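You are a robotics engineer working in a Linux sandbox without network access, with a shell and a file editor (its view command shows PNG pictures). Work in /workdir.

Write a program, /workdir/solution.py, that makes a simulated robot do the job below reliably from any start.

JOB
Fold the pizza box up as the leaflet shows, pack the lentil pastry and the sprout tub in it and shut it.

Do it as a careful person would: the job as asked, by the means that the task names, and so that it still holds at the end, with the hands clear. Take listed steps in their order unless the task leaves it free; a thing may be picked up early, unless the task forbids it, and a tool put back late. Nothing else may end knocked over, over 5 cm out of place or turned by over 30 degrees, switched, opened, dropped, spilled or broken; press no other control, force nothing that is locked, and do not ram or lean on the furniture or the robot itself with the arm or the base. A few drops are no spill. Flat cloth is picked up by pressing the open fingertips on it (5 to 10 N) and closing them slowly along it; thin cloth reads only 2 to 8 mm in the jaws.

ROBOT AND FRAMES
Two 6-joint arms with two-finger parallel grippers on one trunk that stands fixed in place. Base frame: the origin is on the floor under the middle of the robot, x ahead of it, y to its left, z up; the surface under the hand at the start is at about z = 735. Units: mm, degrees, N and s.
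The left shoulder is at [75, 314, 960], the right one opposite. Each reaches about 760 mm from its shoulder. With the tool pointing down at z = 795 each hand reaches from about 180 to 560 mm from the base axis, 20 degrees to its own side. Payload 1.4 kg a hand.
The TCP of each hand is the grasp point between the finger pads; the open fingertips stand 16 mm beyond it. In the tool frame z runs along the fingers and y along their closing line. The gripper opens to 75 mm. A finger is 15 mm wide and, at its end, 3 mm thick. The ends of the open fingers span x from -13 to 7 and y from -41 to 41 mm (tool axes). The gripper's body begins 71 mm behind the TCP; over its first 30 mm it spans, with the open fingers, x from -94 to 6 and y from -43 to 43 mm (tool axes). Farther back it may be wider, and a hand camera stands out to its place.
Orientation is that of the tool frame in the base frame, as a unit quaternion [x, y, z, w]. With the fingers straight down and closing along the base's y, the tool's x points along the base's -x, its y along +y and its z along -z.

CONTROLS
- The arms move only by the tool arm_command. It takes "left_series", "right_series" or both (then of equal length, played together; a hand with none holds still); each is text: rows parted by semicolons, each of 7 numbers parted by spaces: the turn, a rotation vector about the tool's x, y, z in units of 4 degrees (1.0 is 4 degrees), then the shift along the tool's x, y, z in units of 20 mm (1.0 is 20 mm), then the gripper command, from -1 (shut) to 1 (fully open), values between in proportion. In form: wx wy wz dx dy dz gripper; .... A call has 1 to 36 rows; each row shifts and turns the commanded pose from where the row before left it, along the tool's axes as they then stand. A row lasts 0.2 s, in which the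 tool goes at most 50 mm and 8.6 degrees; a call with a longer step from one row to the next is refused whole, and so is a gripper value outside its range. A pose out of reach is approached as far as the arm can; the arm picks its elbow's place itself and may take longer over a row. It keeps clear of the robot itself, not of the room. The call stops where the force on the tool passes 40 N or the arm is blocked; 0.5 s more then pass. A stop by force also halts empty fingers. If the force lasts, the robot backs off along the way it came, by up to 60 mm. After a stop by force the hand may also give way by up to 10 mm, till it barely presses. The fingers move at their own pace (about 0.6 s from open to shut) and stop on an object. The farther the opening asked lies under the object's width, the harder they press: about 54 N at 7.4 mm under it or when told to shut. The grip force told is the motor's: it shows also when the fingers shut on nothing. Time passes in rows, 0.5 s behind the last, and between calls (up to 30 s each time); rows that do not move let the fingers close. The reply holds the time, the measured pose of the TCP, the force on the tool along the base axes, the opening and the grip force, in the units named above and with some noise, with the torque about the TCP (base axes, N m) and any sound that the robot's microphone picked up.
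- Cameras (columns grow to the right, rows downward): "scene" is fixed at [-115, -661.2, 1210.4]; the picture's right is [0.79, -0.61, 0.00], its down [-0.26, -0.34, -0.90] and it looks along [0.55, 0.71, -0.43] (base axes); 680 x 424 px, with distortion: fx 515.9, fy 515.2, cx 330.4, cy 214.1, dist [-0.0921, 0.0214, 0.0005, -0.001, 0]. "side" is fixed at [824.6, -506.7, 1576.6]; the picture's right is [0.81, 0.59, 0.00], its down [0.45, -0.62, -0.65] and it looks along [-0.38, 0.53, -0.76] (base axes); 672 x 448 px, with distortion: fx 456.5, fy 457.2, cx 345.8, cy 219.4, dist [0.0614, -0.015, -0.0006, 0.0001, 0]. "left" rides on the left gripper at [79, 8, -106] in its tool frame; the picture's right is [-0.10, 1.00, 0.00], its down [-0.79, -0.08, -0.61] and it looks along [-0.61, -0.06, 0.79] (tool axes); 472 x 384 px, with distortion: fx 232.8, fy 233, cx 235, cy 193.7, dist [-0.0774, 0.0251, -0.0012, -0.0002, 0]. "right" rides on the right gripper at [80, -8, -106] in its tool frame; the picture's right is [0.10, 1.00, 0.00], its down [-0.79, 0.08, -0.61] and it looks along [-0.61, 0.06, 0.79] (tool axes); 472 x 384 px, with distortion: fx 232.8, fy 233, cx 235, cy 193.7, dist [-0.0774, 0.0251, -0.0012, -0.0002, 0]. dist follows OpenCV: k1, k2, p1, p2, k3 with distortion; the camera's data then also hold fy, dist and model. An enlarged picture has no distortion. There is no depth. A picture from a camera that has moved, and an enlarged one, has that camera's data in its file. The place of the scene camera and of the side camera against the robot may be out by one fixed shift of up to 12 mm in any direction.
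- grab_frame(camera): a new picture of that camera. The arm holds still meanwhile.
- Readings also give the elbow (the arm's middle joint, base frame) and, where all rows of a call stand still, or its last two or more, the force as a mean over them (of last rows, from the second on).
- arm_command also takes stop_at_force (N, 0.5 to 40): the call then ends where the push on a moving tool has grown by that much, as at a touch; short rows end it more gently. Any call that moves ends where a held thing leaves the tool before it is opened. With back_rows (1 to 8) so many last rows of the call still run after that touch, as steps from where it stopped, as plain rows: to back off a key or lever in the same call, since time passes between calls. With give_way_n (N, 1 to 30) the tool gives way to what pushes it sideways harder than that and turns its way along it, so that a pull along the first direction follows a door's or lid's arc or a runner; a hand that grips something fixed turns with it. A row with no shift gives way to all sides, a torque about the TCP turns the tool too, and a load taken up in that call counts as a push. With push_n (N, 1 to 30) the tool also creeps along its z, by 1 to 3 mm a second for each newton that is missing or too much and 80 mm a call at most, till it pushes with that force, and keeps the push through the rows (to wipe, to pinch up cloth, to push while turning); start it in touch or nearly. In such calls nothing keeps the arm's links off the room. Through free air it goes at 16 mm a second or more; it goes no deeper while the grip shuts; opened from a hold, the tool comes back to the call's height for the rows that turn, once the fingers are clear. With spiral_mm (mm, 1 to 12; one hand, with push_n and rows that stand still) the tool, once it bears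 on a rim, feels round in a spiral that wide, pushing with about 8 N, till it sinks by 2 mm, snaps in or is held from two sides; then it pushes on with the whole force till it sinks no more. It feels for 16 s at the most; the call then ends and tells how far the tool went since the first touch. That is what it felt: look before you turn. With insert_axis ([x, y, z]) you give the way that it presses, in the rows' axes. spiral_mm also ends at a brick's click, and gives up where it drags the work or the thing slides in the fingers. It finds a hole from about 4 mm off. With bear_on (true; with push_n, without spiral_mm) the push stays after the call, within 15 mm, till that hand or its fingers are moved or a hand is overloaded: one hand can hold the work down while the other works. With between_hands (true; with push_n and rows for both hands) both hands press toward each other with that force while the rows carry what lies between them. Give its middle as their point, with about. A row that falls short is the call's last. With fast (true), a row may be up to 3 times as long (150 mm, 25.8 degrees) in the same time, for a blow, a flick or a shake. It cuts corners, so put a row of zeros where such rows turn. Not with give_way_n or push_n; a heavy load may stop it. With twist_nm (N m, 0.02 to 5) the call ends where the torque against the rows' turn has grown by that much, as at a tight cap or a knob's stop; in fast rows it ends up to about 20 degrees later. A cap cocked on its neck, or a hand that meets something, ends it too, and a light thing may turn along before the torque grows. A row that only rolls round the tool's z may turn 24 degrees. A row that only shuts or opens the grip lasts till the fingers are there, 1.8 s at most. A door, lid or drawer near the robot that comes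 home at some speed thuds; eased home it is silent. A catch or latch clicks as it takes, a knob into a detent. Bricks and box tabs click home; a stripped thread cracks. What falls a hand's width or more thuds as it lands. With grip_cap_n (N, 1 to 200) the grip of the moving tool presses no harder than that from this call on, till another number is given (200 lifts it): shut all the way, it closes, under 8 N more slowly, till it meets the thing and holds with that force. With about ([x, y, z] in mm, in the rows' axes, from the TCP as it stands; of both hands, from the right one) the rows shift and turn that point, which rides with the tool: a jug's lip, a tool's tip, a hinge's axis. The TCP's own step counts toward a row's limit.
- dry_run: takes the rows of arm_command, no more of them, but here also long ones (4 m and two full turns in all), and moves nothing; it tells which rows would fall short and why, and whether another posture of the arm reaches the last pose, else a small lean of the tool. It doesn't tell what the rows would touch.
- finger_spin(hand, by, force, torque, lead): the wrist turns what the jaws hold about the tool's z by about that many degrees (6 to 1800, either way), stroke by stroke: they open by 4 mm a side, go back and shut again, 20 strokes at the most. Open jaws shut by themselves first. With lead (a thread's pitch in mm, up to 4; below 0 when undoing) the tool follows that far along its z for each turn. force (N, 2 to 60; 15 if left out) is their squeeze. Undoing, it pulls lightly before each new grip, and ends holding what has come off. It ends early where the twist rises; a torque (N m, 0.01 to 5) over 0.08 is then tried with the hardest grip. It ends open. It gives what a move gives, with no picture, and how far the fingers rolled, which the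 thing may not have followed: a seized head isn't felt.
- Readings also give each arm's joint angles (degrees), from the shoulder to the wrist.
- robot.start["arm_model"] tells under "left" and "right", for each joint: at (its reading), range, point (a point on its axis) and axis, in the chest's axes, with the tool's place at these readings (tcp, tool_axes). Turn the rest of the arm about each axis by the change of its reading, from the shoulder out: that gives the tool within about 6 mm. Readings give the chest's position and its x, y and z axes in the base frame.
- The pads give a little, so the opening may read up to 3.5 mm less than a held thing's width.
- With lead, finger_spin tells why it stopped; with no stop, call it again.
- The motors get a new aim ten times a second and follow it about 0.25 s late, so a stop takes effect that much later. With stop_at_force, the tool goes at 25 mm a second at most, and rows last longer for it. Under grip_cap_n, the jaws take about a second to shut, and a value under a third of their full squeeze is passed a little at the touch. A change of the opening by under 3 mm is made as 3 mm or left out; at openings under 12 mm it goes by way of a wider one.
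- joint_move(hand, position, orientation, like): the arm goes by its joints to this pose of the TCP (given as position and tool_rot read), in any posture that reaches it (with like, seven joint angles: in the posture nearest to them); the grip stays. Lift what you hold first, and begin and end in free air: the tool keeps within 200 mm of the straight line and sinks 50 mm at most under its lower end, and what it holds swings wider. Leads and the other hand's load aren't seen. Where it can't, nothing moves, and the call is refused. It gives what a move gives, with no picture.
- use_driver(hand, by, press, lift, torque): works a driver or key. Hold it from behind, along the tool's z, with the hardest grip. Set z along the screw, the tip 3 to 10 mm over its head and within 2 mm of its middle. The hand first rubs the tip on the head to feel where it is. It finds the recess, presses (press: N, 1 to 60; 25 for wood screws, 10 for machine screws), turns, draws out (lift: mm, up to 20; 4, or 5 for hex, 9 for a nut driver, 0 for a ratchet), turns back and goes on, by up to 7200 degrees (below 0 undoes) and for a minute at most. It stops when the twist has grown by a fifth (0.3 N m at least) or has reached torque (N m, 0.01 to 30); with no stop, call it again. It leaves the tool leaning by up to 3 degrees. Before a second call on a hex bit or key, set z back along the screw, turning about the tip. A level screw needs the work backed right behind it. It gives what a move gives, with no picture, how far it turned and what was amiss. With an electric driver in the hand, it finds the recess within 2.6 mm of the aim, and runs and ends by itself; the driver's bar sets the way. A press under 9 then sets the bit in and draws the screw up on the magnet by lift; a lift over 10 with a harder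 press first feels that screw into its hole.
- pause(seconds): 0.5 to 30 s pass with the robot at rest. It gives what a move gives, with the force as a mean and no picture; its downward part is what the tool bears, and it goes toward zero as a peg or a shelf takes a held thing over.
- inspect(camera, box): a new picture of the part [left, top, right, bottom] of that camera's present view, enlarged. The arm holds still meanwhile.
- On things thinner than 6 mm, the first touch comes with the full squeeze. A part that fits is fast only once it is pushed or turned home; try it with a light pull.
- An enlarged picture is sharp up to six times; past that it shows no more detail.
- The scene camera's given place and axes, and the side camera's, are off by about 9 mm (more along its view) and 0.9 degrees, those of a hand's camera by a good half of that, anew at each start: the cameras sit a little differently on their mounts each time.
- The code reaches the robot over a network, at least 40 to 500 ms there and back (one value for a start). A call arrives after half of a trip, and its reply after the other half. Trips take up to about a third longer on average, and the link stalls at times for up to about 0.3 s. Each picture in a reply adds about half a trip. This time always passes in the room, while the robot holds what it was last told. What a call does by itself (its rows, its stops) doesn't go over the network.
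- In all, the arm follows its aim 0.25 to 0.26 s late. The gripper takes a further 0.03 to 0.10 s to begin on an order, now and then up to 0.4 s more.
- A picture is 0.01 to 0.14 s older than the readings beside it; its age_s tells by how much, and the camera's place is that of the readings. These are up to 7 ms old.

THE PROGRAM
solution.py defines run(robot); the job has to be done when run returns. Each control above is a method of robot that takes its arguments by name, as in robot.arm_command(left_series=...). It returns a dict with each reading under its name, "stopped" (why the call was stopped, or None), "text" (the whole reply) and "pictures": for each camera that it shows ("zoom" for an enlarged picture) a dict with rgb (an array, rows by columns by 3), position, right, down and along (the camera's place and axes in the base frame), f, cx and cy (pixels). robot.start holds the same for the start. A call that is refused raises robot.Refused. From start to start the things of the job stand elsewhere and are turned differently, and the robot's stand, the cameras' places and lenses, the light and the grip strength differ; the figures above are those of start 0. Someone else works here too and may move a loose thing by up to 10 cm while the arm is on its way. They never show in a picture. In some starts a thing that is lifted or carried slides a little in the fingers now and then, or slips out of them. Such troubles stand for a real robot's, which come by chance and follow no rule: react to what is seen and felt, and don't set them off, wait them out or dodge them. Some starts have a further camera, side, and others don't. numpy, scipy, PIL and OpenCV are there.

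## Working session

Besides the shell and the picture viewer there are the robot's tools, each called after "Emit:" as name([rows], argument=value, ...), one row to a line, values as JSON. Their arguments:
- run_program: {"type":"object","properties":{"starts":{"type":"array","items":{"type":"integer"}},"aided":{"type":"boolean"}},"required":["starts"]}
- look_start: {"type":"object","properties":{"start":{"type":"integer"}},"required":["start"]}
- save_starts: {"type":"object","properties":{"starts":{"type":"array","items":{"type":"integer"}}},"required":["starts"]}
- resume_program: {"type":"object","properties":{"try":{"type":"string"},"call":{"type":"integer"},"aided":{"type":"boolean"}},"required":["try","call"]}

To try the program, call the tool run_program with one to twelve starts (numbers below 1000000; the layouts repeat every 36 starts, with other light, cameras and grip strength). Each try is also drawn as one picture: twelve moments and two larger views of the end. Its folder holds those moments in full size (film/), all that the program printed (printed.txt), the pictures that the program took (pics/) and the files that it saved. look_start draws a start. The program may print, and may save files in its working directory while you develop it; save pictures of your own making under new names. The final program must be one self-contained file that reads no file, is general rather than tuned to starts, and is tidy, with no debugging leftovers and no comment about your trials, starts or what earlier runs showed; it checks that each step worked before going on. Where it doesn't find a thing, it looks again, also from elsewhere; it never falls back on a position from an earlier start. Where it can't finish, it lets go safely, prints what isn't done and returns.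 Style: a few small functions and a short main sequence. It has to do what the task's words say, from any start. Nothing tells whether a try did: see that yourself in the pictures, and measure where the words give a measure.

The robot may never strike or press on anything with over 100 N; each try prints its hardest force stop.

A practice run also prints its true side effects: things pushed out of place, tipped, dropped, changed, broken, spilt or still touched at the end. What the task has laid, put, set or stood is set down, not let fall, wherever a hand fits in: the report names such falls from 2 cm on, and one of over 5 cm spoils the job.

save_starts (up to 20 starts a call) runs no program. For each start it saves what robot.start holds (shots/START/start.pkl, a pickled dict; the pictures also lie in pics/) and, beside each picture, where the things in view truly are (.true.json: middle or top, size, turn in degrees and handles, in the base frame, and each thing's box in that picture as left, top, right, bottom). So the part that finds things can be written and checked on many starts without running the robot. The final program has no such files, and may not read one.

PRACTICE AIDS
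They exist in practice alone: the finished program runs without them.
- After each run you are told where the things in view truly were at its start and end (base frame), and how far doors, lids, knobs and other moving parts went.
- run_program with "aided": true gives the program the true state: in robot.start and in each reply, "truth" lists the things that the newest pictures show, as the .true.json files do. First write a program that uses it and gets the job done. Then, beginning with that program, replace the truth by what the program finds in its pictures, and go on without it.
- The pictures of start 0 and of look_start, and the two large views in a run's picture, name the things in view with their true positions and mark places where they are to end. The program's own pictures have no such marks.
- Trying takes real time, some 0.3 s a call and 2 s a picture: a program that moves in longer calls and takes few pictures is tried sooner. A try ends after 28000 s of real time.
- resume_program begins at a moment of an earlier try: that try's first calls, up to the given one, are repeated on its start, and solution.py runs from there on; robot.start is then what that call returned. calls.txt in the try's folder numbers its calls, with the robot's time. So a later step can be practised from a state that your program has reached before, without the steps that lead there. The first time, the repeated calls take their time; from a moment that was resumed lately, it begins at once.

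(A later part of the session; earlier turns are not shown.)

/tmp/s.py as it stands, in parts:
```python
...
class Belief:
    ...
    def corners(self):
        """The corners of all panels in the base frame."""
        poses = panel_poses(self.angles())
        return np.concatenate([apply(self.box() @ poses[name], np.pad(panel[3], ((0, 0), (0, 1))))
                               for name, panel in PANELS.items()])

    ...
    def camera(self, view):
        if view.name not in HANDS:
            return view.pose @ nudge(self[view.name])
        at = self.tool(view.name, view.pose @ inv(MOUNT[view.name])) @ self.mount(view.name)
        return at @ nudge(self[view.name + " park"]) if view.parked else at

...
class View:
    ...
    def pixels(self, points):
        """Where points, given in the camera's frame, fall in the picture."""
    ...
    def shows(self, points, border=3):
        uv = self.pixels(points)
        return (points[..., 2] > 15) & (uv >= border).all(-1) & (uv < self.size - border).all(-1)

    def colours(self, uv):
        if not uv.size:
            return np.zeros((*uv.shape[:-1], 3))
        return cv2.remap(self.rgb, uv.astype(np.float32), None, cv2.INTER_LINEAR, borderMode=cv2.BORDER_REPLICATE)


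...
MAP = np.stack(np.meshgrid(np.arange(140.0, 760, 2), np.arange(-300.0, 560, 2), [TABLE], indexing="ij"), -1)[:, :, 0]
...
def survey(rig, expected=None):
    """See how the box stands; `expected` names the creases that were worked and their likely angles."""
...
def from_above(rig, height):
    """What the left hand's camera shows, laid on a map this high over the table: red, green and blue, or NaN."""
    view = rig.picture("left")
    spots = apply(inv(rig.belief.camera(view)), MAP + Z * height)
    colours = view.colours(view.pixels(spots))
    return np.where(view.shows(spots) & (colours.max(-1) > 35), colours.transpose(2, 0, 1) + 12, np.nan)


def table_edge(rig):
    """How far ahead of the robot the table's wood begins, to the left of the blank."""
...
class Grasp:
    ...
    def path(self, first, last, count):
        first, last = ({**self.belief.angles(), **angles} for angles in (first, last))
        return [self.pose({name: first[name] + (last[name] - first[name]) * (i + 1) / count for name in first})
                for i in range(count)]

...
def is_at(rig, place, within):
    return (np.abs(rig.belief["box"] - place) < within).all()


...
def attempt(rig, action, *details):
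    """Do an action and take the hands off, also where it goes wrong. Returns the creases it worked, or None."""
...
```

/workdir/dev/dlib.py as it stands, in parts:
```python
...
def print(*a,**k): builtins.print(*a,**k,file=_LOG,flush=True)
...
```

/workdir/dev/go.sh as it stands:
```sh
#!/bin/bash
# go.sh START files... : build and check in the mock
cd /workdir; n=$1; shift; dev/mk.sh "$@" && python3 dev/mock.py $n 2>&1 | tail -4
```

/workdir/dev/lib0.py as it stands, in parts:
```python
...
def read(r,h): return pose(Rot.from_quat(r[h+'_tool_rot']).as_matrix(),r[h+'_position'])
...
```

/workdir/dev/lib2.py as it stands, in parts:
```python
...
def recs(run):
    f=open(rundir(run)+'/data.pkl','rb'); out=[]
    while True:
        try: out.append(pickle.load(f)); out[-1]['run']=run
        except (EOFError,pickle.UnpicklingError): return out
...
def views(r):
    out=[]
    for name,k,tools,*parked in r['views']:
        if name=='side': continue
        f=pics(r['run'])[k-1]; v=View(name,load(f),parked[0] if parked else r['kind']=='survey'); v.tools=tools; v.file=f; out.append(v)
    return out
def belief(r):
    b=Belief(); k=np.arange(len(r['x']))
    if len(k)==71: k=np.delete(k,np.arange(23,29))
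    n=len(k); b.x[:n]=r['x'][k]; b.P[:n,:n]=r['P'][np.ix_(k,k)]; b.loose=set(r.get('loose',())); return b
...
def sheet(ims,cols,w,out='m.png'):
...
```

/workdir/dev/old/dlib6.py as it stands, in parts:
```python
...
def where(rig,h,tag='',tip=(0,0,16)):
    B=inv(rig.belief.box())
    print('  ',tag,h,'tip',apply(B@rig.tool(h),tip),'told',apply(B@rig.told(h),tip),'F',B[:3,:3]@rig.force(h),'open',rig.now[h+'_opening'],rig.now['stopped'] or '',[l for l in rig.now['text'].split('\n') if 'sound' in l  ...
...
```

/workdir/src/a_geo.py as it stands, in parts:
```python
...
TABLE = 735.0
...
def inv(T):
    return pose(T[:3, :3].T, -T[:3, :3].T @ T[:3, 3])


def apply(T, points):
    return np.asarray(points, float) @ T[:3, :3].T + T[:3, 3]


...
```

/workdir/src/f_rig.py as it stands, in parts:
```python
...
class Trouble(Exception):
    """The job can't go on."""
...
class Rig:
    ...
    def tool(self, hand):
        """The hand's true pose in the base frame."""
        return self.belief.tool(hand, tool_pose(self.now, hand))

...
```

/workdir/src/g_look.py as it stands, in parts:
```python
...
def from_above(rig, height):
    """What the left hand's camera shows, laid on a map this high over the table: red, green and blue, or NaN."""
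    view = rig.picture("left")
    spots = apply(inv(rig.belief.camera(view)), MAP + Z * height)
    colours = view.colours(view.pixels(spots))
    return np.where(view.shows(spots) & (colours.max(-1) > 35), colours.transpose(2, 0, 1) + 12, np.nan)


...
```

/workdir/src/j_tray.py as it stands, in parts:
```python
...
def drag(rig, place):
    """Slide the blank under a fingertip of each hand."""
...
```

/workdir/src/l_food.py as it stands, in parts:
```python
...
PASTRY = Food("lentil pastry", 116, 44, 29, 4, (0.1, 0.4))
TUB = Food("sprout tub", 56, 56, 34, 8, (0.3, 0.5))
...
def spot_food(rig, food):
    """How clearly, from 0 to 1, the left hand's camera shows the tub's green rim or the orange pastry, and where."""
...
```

View /workdir/dev/m.png

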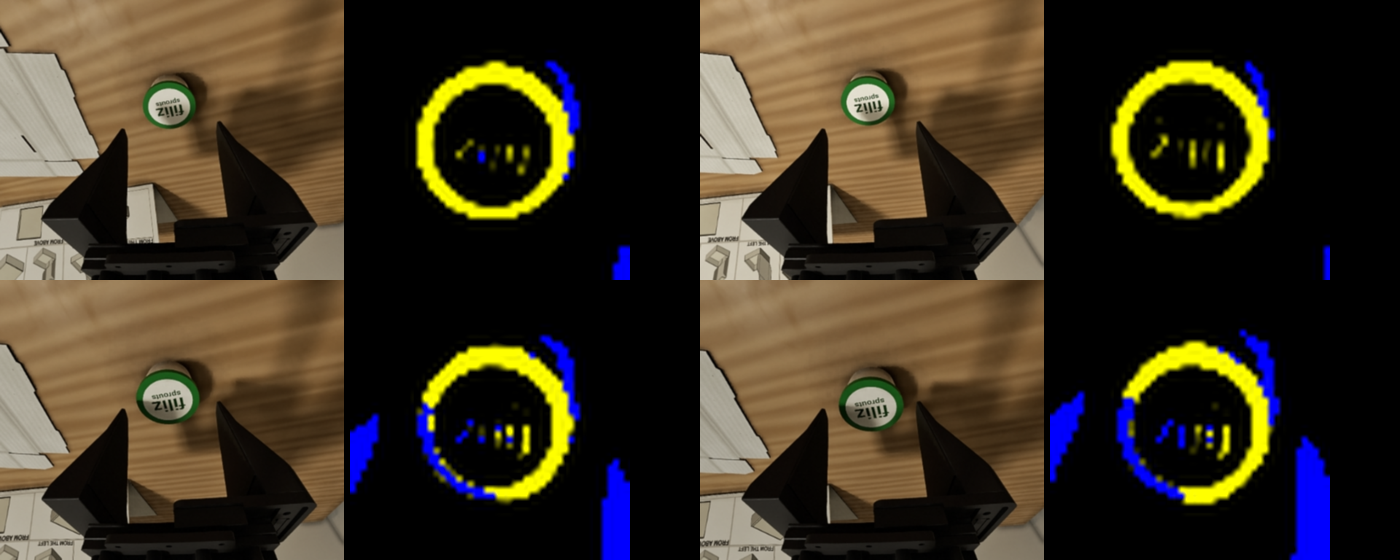

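```bash
cd /workdir; cat > dev/y2.py <<'E'
import sys; sys.path.insert(0,'/workdir/dev')
from lib2 import *
import lib2
from multiprocessing import Pool
runs=[os.path.basename(d) for p in ('077','081','082','083','084') for d in sorted(glob.glob(f'/workdir/runs/{p}_*'))]
def job(run):
    out=[]
    for r in recs(run):
        if r['kind']!='food': continue
        v=views(r)[0]; b=belief(r); h=b.tool('left',v.tools['left'])[2,3]-TABLE; food=TUB if 'tub' in r['food'] else PASTRY
        res=[]
        for cut in (35,24,14):
            def fa(rig,height):
                spots=apply(inv(b.camera(v)),MAP+Z*height); colours=v.colours(v.pixels(spots))
                return np.where(v.shows(spots)&(colours.max(-1)>cut),colours.transpose(2,0,1)+12,np.nan)
            lib2.from_above=fa; q,p=lib2.spot_food(None,food); res.append([q,*p[:2]])
        out.append((run,r['call'],food.name[-3:],h,np.array(res)))
    return out
if __name__=='__main__':
    O=sum(Pool(4).map(job,runs),[]); pickle.dump(O,open('/tmp/y2.pkl','wb'))
    np.set_printoptions(precision=2)
    for f in ('tub','try'):
        for lo,hi in ((0,70),(70,110),(110,999)):
            A=np.array([o[4] for o in O if o[2]==f and lo<o[3]<=hi])
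            if len(A): print(f,lo,hi,len(A),'min',A[:,:,0].min(0),'p10',np.percentile(A[:,:,0],10,axis=0),'med',np.median(A[:,:,0],axis=0))
    for o in O:
        a=o[4]
        if np.abs(a[:,1:]-a[0,1:]).max()>5 or a[0,0]<.5 or a[:,0].min()<a[0,0]-.05: print(o[0][4:],o[1],o[2],round(o[3]),a[:,0],np.abs(a[:,1:]-a[0,1:]).max(1))
E
nproc; time python3 dev/y2.py | head -80
```

```text
2
tub 0 70 45 min [0. 0. 0.] p10 [0.64 0.75 0.75] med [0.77 0.81 0.81]
tub 70 110 133 min [0. 0. 0.] p10 [0.55 0.55 0.55] med [0.86 0.87 0.87]
tub 110 999 202 min [0. 0. 0.] p10 [0. 0. 0.] med [0.7 0.7 0.7]
try 0 70 23 min [0.73 0.71 0.69] p10 [0.75 0.74 0.71] med [0.82 0.8  0.8 ]
try 70 110 129 min [0.03 0.03 0.03] p10 [0.08 0.08 0.09] med [0.8  0.79 0.78]
try 110 999 238 min [0.01 0.01 0.01] p10 [0.05 0.06 0.06] med [0.72 0.72 0.72]
start127 55 try 81 [0.18 0.19 0.19] [ 0. 24.  4.]
start127 59 try 265 [0.4 0.4 0.4] [0. 2. 2.]
start127 63 try 286 [0.04 0.04 0.04] [0. 0. 0.]
start127 685 try 309 [0.05 0.06 0.07] [  0. 286. 286.]
start127 713 tub 303 [0. 0. 0.] [0. 0. 0.]
start140 712 try 306 [0.11 0.11 0.11] [0. 0. 0.]
start140 740 tub 303 [0. 0. 0.] [ 0. 50.  0.]
start211 38 tub 262 [0.31 0.31 0.31] [0. 0. 0.]
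start211 42 tub 264 [0.45 0.45 0.45] [0. 0. 0.]
start211 50 tub 263 [0.47 0.47 0.47] [0. 0. 0.]
start211 58 tub 263 [0.3  0.3  0.29] [0. 0. 0.]
start211 62 tub 261 [0.46 0.46 0.46] [0. 0. 0.]
start211 69 tub 262 [0. 0. 0.] [0. 0. 0.]
start211 73 tub 271 [0.17 0.17 0.17] [0. 0. 0.]
start211 92 try 82 [0.45 0.45 0.46] [0. 0. 0.]
start211 812 try 299 [0.06 0.09 0.1 ] [0. 0. 4.]
start211 840 tub 304 [0. 0. 0.] [0. 0. 0.]
start211 847 try 286 [0.03 0.04 0.05] [  0. 368. 364.]
start324 608 try 307 [0.05 0.07 0.07] [0. 6. 6.]
start324 632 tub 306 [0. 0. 0.] [0. 0. 0.]
start451 58 try 82 [0.22 0.23 0.24] [0. 2. 0.]
start451 62 try 264 [0.38 0.39 0.4 ] [0. 2. 2.]
start451 66 try 286 [0.06 0.06 0.06] [0. 0. 0.]
start451 761 try 308 [0.05 0.06 0.07] [  0. 282. 284.]
start451 764 try 264 [0.14 0.14 0.15] [ 0. 12.  0.]
start451 768 try 286 [0.06 0.06 0.06] [0. 0. 0.]
start451 797 tub 303 [0. 0. 0.] [0. 0. 0.]
start579 724 try 313 [0.13 0.13 0.13] [0. 0. 0.]
start579 749 tub 302 [0. 0. 0.] [0. 0. 0.]
start579 760 try 284 [0.08 0.08 0.08] [0. 0. 0.]
start1081 37 tub 263 [0. 0. 0.] [0. 0. 0.]
start1081 41 tub 263 [0.44 0.45 0.45] [0. 0. 0.]
start1081 60 tub 81 [0. 0. 0.] [0. 0. 0.]
start1081 63 tub 262 [0.45 0.45 0.45] [0. 0. 0.]
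start1081 693 try 312 [0.08 0.11 0.12] [0. 0. 0.]
start1081 718 tub 302 [0.26 0.26 0.26] [0. 0. 0.]
start1120 662 try 311 [0.05 0.07 0.09] [  0. 362. 362.]
start1120 687 tub 302 [0. 0. 0.] [0. 0. 0.]
start1157 56 try 80 [0.08 0.08 0.08] [0. 0. 0.]
start1157 769 try 313 [0.07 0.09 0.09] [0. 0. 4.]
start1157 796 tub 302 [0.14 0.14 0.14] [0. 0. 0.]
start1194 605 try 310 [0.14 0.14 0.14] [0. 0. 0.]
start1194 632 tub 303 [0. 0. 0.] [0. 0. 0.]
start1231 33 tub 262 [0.42 0.43 0.43] [0. 0. 0.]
start1231 49 tub 82 [0.42 0.43 0.43] [0. 0. 0.]
start1231 656 try 308 [0.06 0.07 0.08] [  0. 322. 322.]
start1231 682 tub 303 [0. 0. 0.] [0. 0. 0.]
start1268 548 try 315 [0.08 0.08 0.08] [0. 2. 2.]
start1268 575 tub 301 [0. 0. 0.] [0. 0. 0.]
start1305 50 try 82 [0.25 0.26 0.27] [ 0. 48. 48.]
start1305 53 try 264 [0.03 0.04 0.04] [  0. 328. 318.]
start1305 57 try 285 [0.01 0.02 0.02] [  0. 288. 288.]
start1305 102 try 262 [0.35 0.36 0.37] [0. 2. 4.]
start1305 106 try 264 [0.03 0.03 0.03] [  0. 272. 292.]
start1305 110 try 284 [0.02 0.02 0.03] [  0. 134. 134.]
start1305 131 try 81 [0.04 0.04 0.04] [0. 0. 0.]
start1305 135 try 265 [0.03 0.03 0.03] [0. 0. 2.]
start1305 139 try 285 [0.02 0.02 0.02] [0. 0. 0.]
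start1342 548 try 299 [0.07 0.07 0.07] [0. 0. 0.]
start1342 574 tub 301 [0. 0. 0.] [0. 0. 0.]
start1379 667 try 309 [0.02 0.03 0.04] [  0. 342. 342.]
start1379 692 tub 303 [0. 0. 0.] [0. 0. 0.]
start1416 647 try 297 [0.03 0.04 0.04] [  0.   0. 340.]
start1416 672 tub 303 [0. 0. 0.] [0. 0. 0.]
start1455 682 try 295 [0.07 0.07 0.07] [0. 0. 0.]
start1455 707 tub 304 [0. 0. 0.] [0. 0. 0.]
start1492 568 try 301 [0.06 0.06 0.06] [  0.   0. 364.]
start1492 593 tub 303 [0.12 0.12 0.12] [0. 0. 0.]
start1305 49 tub 82 [0.43 0.44 0.45] [0. 0. 0.]
start1305 592 try 307 [0.03 0.06 0.06] [0. 4. 2.]
start1305 595 try 265 [0.32 0.33 0.33] [0. 0. 0.]
start1305 598 try 286 [0.01 0.02 0.02] [  0. 196. 206.]
start1305 626 tub 310 [0. 0. 0.] [0. 0. 0.]
start1529 638 try 305 [0.05 0.06 0.06] [  0. 270. 270.]
real	4m30.939s
user	7m46.363s
sys	0m33.302s
```

```bash
cd /workdir; cat > dev/y3.py <<'E'
import sys; sys.path.insert(0,'/workdir/dev')
from lib2 import *
import lib2
lib2.look_at=lambda *a:None
for run in [os.path.basename(d) for p in ('077','081','082','083') for d in sorted(glob.glob(f'/workdir/runs/{p}_*'))]:
    r=next(r for r in recs(run) if r['kind']=='edge'); v=views(r)[0]; b=belief(r); res=[]
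    for cut in (35,20):
        def fa(rig,height):
            spots=apply(inv(b.camera(v)),MAP+Z*height); colours=v.colours(v.pixels(spots))
            return np.where(v.shows(spots)&(colours.max(-1)>cut),colours.transpose(2,0,1)+12,np.nan)
        lib2.from_above=fa; res.append(int(lib2.table_edge(None)))
    print(run[9:],res,end='; ')
E
python3 dev/y3.py; grep -n "rig.edge" src/*.py
```

```text
127 [248, 140]; 140 [238, 238]; 211 [292, 292]; 324 [254, 254]; 451 [242, 242]; 579 [240, 240]; 1081 [300, 300]; 1120 [250, 250]; 1157 [300, 300]; 1194 [140, 140]; 1231 [254, 254]; 1268 [252, 252]; 1305 [240, 240]; 1342 [240, 240]; 1379 [250, 250]; 1416 [298, 298]; 1455 [254, 254]; 1492 [244, 238]; 1305 [242, 240]; 1529 [140, 140]; 1566 [258, 258]; 1604 [256, 256]; 1641 [248, 248]; 1678 [140, 140]; 1715 [260, 260]; 1752 [254, 254]; 1789 [246, 246]; 1752 [254, 254]; 1826 [254, 254]; 1863 [250, 250]; 1900 [244, 244]; 1937 [228, 228]; 1974 [248, 248]; src/h_fold.py:101:        over = max(0, rig.edge + 35 - apply(boxes[-1], (*spot, 0))[0])
src/j_tray.py:12:    return max(WORK[0], rig.edge + SIDE_X + 32 - inset), *WORK[1:]
src/m_main.py:39:    rig.edge = table_edge(rig)
```

```bash
cd /workdir; cat > dev/y3.py <<'E'
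import sys; sys.path.insert(0,'/workdir/dev')
from lib2 import *
import lib2
ims=[]
for run in ['081_start1194','082_start1529','082_start1678','077_start127']:
    r=next(r for r in recs(run) if r['kind']=='edge'); v=views(r)[0]; b=belief(r)
    class G: pass
    g=G(); g.belief=b; g.picture=lambda c:v
    c=from_above(g,0); o=np.log(c[0]/c[2]); sel=np.abs(MAP[0,:,1]-280)<100
    m=np.nanmedian(o[:,sel][MAP[:,0,0]>370])
    print(run,b.corners()[:,0].min().round(),b['box'],round(m,2),np.round(np.nanmedian(o[:,sel],1)[:100:6]-m,2).tolist())
    ims+=[v.rgb,np.nan_to_num(c.transpose(1,2,0))]
sheet(ims,4,350)
E
python3 dev/y3.py 2>/dev/null; sed -n 85,135p src/h_fold.py; sed -n 5,14p src/j_tray.py; grep -n "^MAP" src/*.py
```

```text
081_start1194 267.0 [443.5 -69.4 -11.2] 0.64 [nan, nan, nan, nan, nan, nan, nan, nan, nan, -0.10999999940395355, -0.029999999329447746, -0.05999999865889549, -0.029999999329447746, -0.03999999910593033, -0.09000000357627869, -0.009999999776482582, -0.019999999552965164]
082_start1529 284.0 [440.  -91.6  11.8] 0.65 [nan, nan, nan, nan, nan, nan, nan, nan, nan, -0.10000000149011612, -0.019999999552965164, -0.07999999821186066, -0.05999999865889549, 0.009999999776482582, -0.05999999865889549, 0.03999999910593033, 0.03999999910593033]
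082_start1678 270.0 [ 408.7 -188.7   -2.9] 0.5 [nan, nan, nan, nan, nan, nan, nan, nan, -0.05999999865889549, -0.03999999910593033, -0.07999999821186066, -0.009999999776482582, -0.019999999552965164, -0.07000000029802322, -0.07000000029802322, -0.05000000074505806, -0.019999999552965164]
077_start127 230.0 [ 367.  -240.9    1.4] 0.56 [nan, nan, nan, nan, nan, nan, nan, nan, nan, -0.12999999523162842, -0.029999999329447746, -0.07000000029802322, -0.05000000074505806, -0.03999999910593033, -0.05000000074505806, -0.07999999821186066, -0.029999999329447746]
    for _ in range(3):
        rig.move(hand, [pose_for(asked)], step=6)
        asked += np.clip(0.8 * (force - rig.force(hand)[2]), -10, 10)
    return asked


def press(rig, hand, spots, force, lean=12, goal=None):
    """Hold the blank down with the shut fingers on one of these spots, which the arm also reaches at the goal."""
    boxes = [rig.belief.box()] + ([] if goal is None else [goal])

    def standing(spot, yaw, out, aside):
        return tip_at(leaning(hand, yaw, out, aside), (*spot, CARD))

    def cost(choice):
        spot, yaw, out, aside = choice
        room = rig.room(hand, [shifted(box @ standing(*choice), Z * z) for box in boxes for z in (-12, 50)])
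        over = max(0, rig.edge + 35 - apply(boxes[-1], (*spot, 0))[0])
        return over + max(0, 8 - room) + np.hypot(out, aside - lean) / 8 + abs(yaw) / 60 + spots.index(spot)

    T = boxes[0] @ standing(*min(product(spots, (0, -45, 45), range(0, 33, 8), (lean, lean + 12)), key=cost))
    rig.park(OTHER[hand])
    rig.travel(hand, [shifted(T, Z * 45), shifted(T, Z * 6)], 0)
    rig.busy.add(hand)
    bear_down(rig, hand, lambda asked: bearing(hand, T, TIP, -Z * asked), force)


def is_at(rig, place, within):
    return (np.abs(rig.belief["box"] - place) < within).all()


def hold_front(rig, place):
    """Pinch the finished front wall with the left hand, and slide the box to a place."""
    T = Stance(rig.belief, "front", "left").pose(90, (-3.4, 18))
    rig.travel("left", [shifted(T, Z * 50), T], 36)
    rig.busy.add("left")
    rig.move("left", [T, T], 0)
    if not 6 < rig.width("left") < 14:
        raise Trouble("the left hand has not got the front wall")
    if not is_at(rig, place, (8, 8, 3)):
        rig.go("left", [on_table(*place) @ inv(rig.belief.box()) @ rig.tool("left")], step=12)
        rig.belief.shift("box", place, [3, 3, 2])
        survey(rig)


def pinch(rig, hand, T):
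    """Shut the fingers on a panel."""
    rig.busy.add(hand)
    rig.move(hand, [T] * 3, 0)
    if rig.width(hand) < 0.8:
        raise Trouble(f"the {hand} hand missed the card")

WORK = 372, -55, 0  # where both arms reach all of the box
EAR_REST = {BACK: 90, FRONT: 76}  # the front ears have to spring against their wall, to be caught under its top


def near_work(rig, inset=20):
    """Where the blank has to lie for a fingertip, this far in from its near crease, to have the table under it."""
    return max(WORK[0], rig.edge + SIDE_X + 32 - inset), *WORK[1:]


src/g_look.py:5:MAP = np.stack(np.meshgrid(np.arange(140.0, 760, 2), np.arange(-300.0, 560, 2), [TABLE], indexing="ij"), -1)[:, :, 0]
```

View /workdir/dev/m.png

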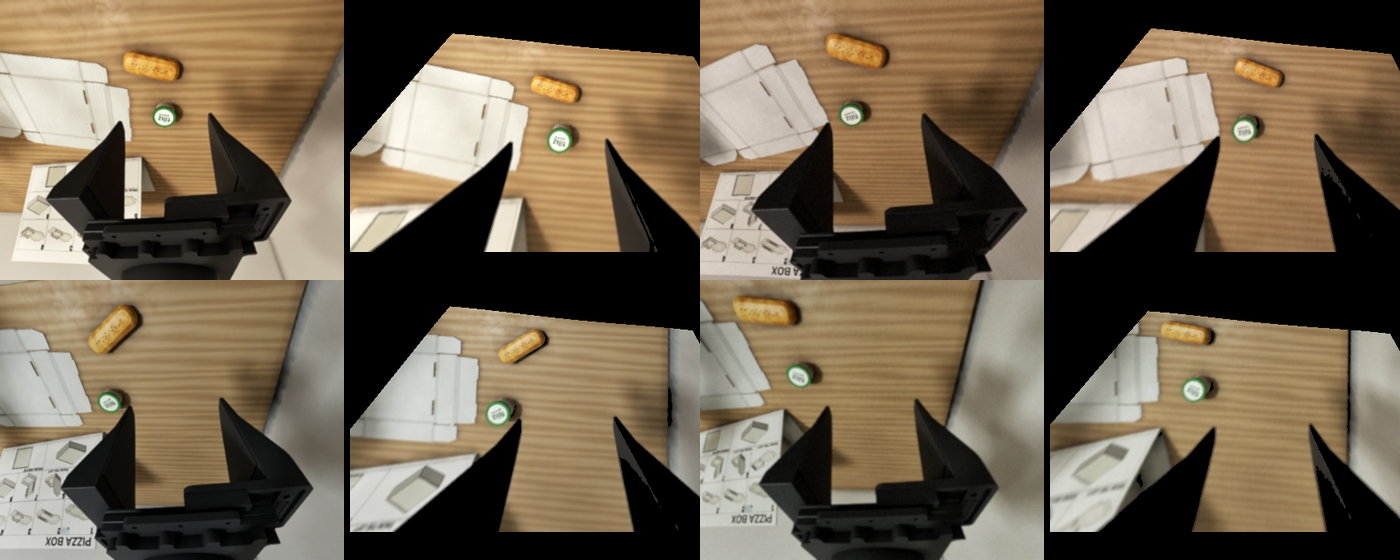

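```bash
cd /workdir; sed -i 's/colours.max(-1) > 35/colours.max(-1) > 20/' src/g_look.py; head -24 runs/082_start1641/log.txt | cut -c1-150; sed -n 14,75p src/j_tray.py
```

```text
cal 93 off [0,-0,-0] 
edge 248.0
drag q96 [384,-58,-5]
drag q96 [382,-58,-4]
drag q96 [381,-57,-4]
drag q96 [381,-57,-4]
drag q96 [380,-57,-4]
get_ready: the blank would not slide within reach
cal 78 off [0,-0,-0] 
edge 248.0
cal 75 off [0,-0,-0] 
raise_wall -1 q97 [380,-58,-4] near:16
raise_wall -1 q96 [380,-59,-4] near:26
raise_wall -1 q95 [381,-59,-4] near:36
raise_wall -1 q95 [381,-59,-4] near:71 NFE:0 NBE:-0
raise_wall -1 q95 [381,-59,-4] near:83 NFE:-4 NBE:-5
raise_wall 1 q95 [381,-60,-4] far:1
raise_wall 1 q95 [380,-60,-4] far:1
raise_wall 1 q95 [380,-61,-4] far:8
raise_wall 1 q93 [381,-61,-4] far:21
raise_wall 1 q93 [382,-61,-4] far:31
raise_wall 1 q92 [382,-62,-4] far:32
raise_wall 1 q89 [384,-62,-4] far:74 FFE:-1 FBE:-2
raise_wall 1 q93 [385,-62,-4] far:87 FFE:-21 FBE:-20

def drag(rig, place):
    """Slide the blank under a fingertip of each hand."""
    start, goal, force = rig.belief.box(), on_table(*place), 14
    way = np.linalg.norm(apply(goal - start, [(0, 115, 0), (0, -170, 0)]), axis=1).max()
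    end = 1 + 12 / way  # the arms give this much before the blank follows
    press(rig, "left", [(0, 115), (-50, 115), (-50, 170)], force, 0, between(start, goal, end))
    press(rig, "right", [(0, -170), (-50, -170)], force, 0, between(start, goal, end))
    told = {hand: inv(start) @ rig.told(hand) for hand in HANDS}
    tips = {hand: apply(inv(start) @ rig.tool(hand), TIP) for hand in HANDS}
    past = {hand: np.zeros(3) for hand in HANDS}
    for share in [*np.linspace(0, end, int(way / 35) + 2)[1:], end, end]:
        box = between(start, goal, share)
        rig.play({hand: [(shifted(box @ told[hand], past[hand]), 0)] for hand in HANDS}, step=8)
        for hand in HANDS:
            short = apply(box, tips[hand]) - apply(rig.tool(hand), TIP)
            past[hand] += *(0.6 * short[:2]), (rig.force(hand)[2] - force) / 4
    rig.belief.shift("box", place, [4, 4, 2])


def bring_blank(rig, place):
    for _ in range(5):
        if is_at(rig, place, (14, 18, 4)):
            return
        attempt(rig, drag, (max(place[0], rig.belief["box"][0] - 110), *place[1:]))
        survey(rig)
    raise Trouble("the blank would not slide within reach")


class Foot:
    """The right hand astride a side wall: its inner fingertip pins the base down, the outer one works the wall."""

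    def __init__(self, rig, name, inset):
        self.inset, self.force = inset, 25
        self.gain = 0.5 if name == "near" else 0.25  # the arm gives way as the hand tilts, most where it is stretched

        def poses(stance):
            self.stance = stance
            return [self.pose(88, OPEN, 0, 60), self.pose(88, 68), self.squeezing(95 if inset < 28 else 120)[0]]

        self.stance = best_stance(rig, name, "right", poses, alongs=(0, -20, -40), leans=(0, 8, 15, 22), enough=18)
        rig.travel("right", [self.pose(88, OPEN, 0, up) for up in (60, 5)], OPEN)
        rig.busy.add("right")
        self.force = bear_down(rig, "right", lambda asked: self.pose(88, OPEN, asked), self.force)

    def pose(self, angle, opening, force=None, up=0):
        force = self.force if force is None else force
        T = self.stance.pose(angle, (-self.inset, CARD / 2 + up + FINGER * max(0, way_of(angle - 90)[1])), -opening / 2)
        push = force * np.array([-0.11, 0, -1 - self.gain * way_of(angle - 90)[1]])
        return bearing("right", T, self.stance.tip(-opening / 2), self.stance.frame()[:3, :3] @ push)

    def squeezing(self, wall):
        """The pose and the opening that have the outer fingertip on the face of the wall at this angle."""
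        tilt = np.interp(wall, (80, 120), (25, 38))
        opening = (self.inset * way_of(wall)[1] + CARD / 2) / way_of(wall - tilt)[1]
        return self.pose(90 + tilt, opening), opening

    def leaving(self, opening):
        return [(self.pose(90, opening, self.force * share), opening) for share in (1, 0.5, 0)]


def raise_wall(rig, side):
```

```bash
cd /workdir; grep -n "bring_blank" src/*.py; sed -n 75,150p src/j_tray.py
```

```text
src/j_tray.py:34:def bring_blank(rig, place):
src/j_tray.py:81:    bring_blank(rig, near_work(rig, inset) if side == NEAR else WORK)
src/j_tray.py:132:    bring_blank(rig, WORK)
src/j_tray.py:144:    bring_blank(rig, WORK)
src/m_main.py:41:    bring_blank(rig, near_work(rig))
def raise_wall(rig, side):
    """Squeeze a side wall toward a fingertip on the base: first its edge, tilting the hand, then its face."""
    name = SIDE[side]
    angle = rig.belief.angle(name)
    reach = outer_face(angle, WALL)[0]
    inset = min(68 - reach, 57)
    bring_blank(rig, near_work(rig, inset) if side == NEAR else WORK)
    foot = Foot(rig, name, inset)
    span = inset + reach
    if angle < 55:
        rig.move("right", [foot.pose(88, span + 3)] + [foot.pose(88, span)] * 3, span - 10, grip_cap_n=10.5)
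        while inset + 12 < rig.width("right") < span - 5.5:
            span = rig.width("right")
            rig.move("right", [foot.pose(90, span - 12)] * 3, span - 15)
        span = rig.width("right")
    if angle < 55 and span > inset + 12:
        tilts = [(85, 0), (85, 0)] * int(angle < 8) + [(92, 0), (99, 1), (106, 2.5), (112, 4.5), (117, 6)]
        rig.move("right", [foot.pose(tilt, span - less) for tilt, less in tilts], span - 20)
        width = rig.width("right")
        if width > span - 17 or inset < 28:
            rig.play({"right": [(foot.pose(110, width + 6), width + 6)] + foot.leaving(min(OPEN, span + 6))})
            return {name: angle + max(4, 13 - angle / 5)}
    top = np.interp(inset, (28, 57), (135, 160))
    track = [foot.squeezing(a) for a in np.linspace(max(angle, 80), top, 9)]
    rig.play({"right": track}, step=8, grip_cap_n=12)
    if rig.now["stopped"]:
        raise Trouble(f"the {name} wall slipped off the finger")
    rig.robot.pause(seconds=4)
    rig.play({"right": track[-2::-2] + foot.leaving(max(65, inset + 15))})
    return {name: sprung_back(top), **{f"{name} {end} ear": -8 for end in END.values()}}


def roll_ear(rig, hand, side, end):
    """Take an ear from above, by its faces, and turn it well past square."""
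    name, top, radius = f"{SIDE[side]} {END[end]} ear", 16 + EAR_REST[end] / 0.62, 42
    angle = rig.belief.angle(name)

    def merit(choice):
        stance, first = choice
        room = rig.room(hand, [stance.holding(a, radius) for a in (first, 60, 105, top)])
        return min(8, room) - abs(abs(stance.lean) - 90) / 20 - (first - angle) / 10

    stances = [Stance(rig.belief, name, hand, facing, side * 115.7, -side * end * lean)
               for facing in (1, -1) for lean in (60, 75, 90, 105)]
    stance, first = max(product(stances, angle + np.arange(0, 31, 10)), key=merit)
    astride, held = stance.pose(first, radius * way_of(angle)), stance.holding(first, radius)
    rig.travel(hand, [shifted(astride, Z * 40), astride], 36)
    rig.play({hand: [(astride, 20), (between(astride, held, 0.5), 8)]})
    pinch(rig, hand, held)
    rig.move(hand, [stance.holding(a, radius) for a in np.linspace(first, top, 16)])
    rig.robot.pause(seconds=5)
    rig.move(hand, [stance.holding(a, radius) for a in np.linspace(top, sprung_back(top), 8)])
    rig.let_go(hand)
    return {name: EAR_REST[end]}


def fold_ears(rig, end):
    bring_blank(rig, WORK)
    hand, spot = ("left", (0, -220)) if end == FRONT else ("right", (0, 165))
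    press(rig, OTHER[hand], [spot], 18)
    expected = {}
    for side in SIDE:
        if rig.belief.angle(f"{SIDE[side]} {END[end]} ear") < EAR_REST[end] - 10:
            expected.update(roll_ear(rig, hand, side, end))
    return expected


def raise_front(rig):
    """Push a fingertip against the front panel's free edge and swing it up."""
    bring_blank(rig, WORK)
    press(rig, "right", [(0, -30)], 27, lean=20)
    stance = best_stance(rig, "front", "left", lambda s: [s.pose(90, (100, 0))])

    def edge(angle, bite):
        bend = 0.6 * min(angle, 12)
        return WALL * way_of(angle) + 6.7 * way_of(angle + bend) + (45.3 - bite) * way_of(angle + 2 * bend)
```

```bash
cd /workdir; for d in runs/077* runs/081* runs/082*; do echo "$(basename $d | cut -c10-): $(grep '^drag' $d/log.txt | sed 's/drag q[0-9]* //' | cut -d' ' -f1 | tr '\n' ' ')"; done
```

```text
127: [370,-63,-1] 
140: [374,-54,-0] 
211: [404,-61,-3] [397,-59,-2] [385,-57,-0] [379,-56,-0] 
324: [378,-53,-1] [380,-57,0] 
451: [370,-63,-1] 
579: [371,-54,2] [380,-56,0] 
1081: [396,-58,-3] [380,-57,-0] 
1120: [374,-56,0] [376,-57,0] [374,-58,0] 
1157: [401,-63,-4] [401,-58,-2] [374,-56,-0] 
1194: [382,-60,-3] 
1231: [385,-61,-6] [378,-59,-4] 
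1268: [377,-54,-0] 
1305: 
1342: [375,-54,3] 
1379: [379,-61,-1] [377,-57,-1] [382,-58,-0] 
1416: [403,-61,1] [394,-56,1] [373,-56,1] 
1455: drag: [435,-80,-6] [373,-57,-1] [376,-57,-0] 
1492: [376,-55,1] 
1305: [370,-55,-1] 
1529: [377,-58,2] [378,-57,0] 
1566: [371,-57,-1] 
1604: [375,-68,-3] 
1641: [384,-58,-5] [382,-58,-4] [381,-57,-4] [381,-57,-4] [380,-57,-4] [381,-60,-3] 
1678: [371,-62,-2] [379,-60,-2] 
1715: [372,-60,-3] 
1752: 
1789: [374,-58,-0] 
```

```bash
cd /workdir; python3 - <<'E'
p='src/j_tray.py'; s=open(p).read()
s=s.replace('''def drag(rig, place):
    """Slide the blank under a fingertip of each hand."""''','''def drag(rig, place, give):
    """Slide the blank under a fingertip of each hand. The arms give by some millimetres before it follows."""''')
s=s.replace("    end = 1 + 12 / way  # the arms give this much before the blank follows\n","    end = 1 + give / way\n")
s=s.replace('''    for _ in range(5):
        if is_at(rig, place, (14, 18, 4)):
            return
        attempt(rig, drag, (max(place[0], rig.belief["box"][0] - 110), *place[1:]))
        survey(rig)
    raise Trouble("the blank would not slide within reach")
''','''    for give in (12, 14, 18, 22, 22):
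        if not is_at(rig, place, (14, 18, 4)):
            attempt(rig, drag, (max(place[0], rig.belief["box"][0] - 110), *place[1:]), give)
            survey(rig)
    if not is_at(rig, place, (22, 26, 7)):
        raise Trouble("the blank would not slide within reach")
''')
open(p,'w').write(s)
E
dev/go.sh 24
```

```text
mock ok 716 calls 1212 s {'let_go/l': 6, 'raise_lid/r': 1}
```

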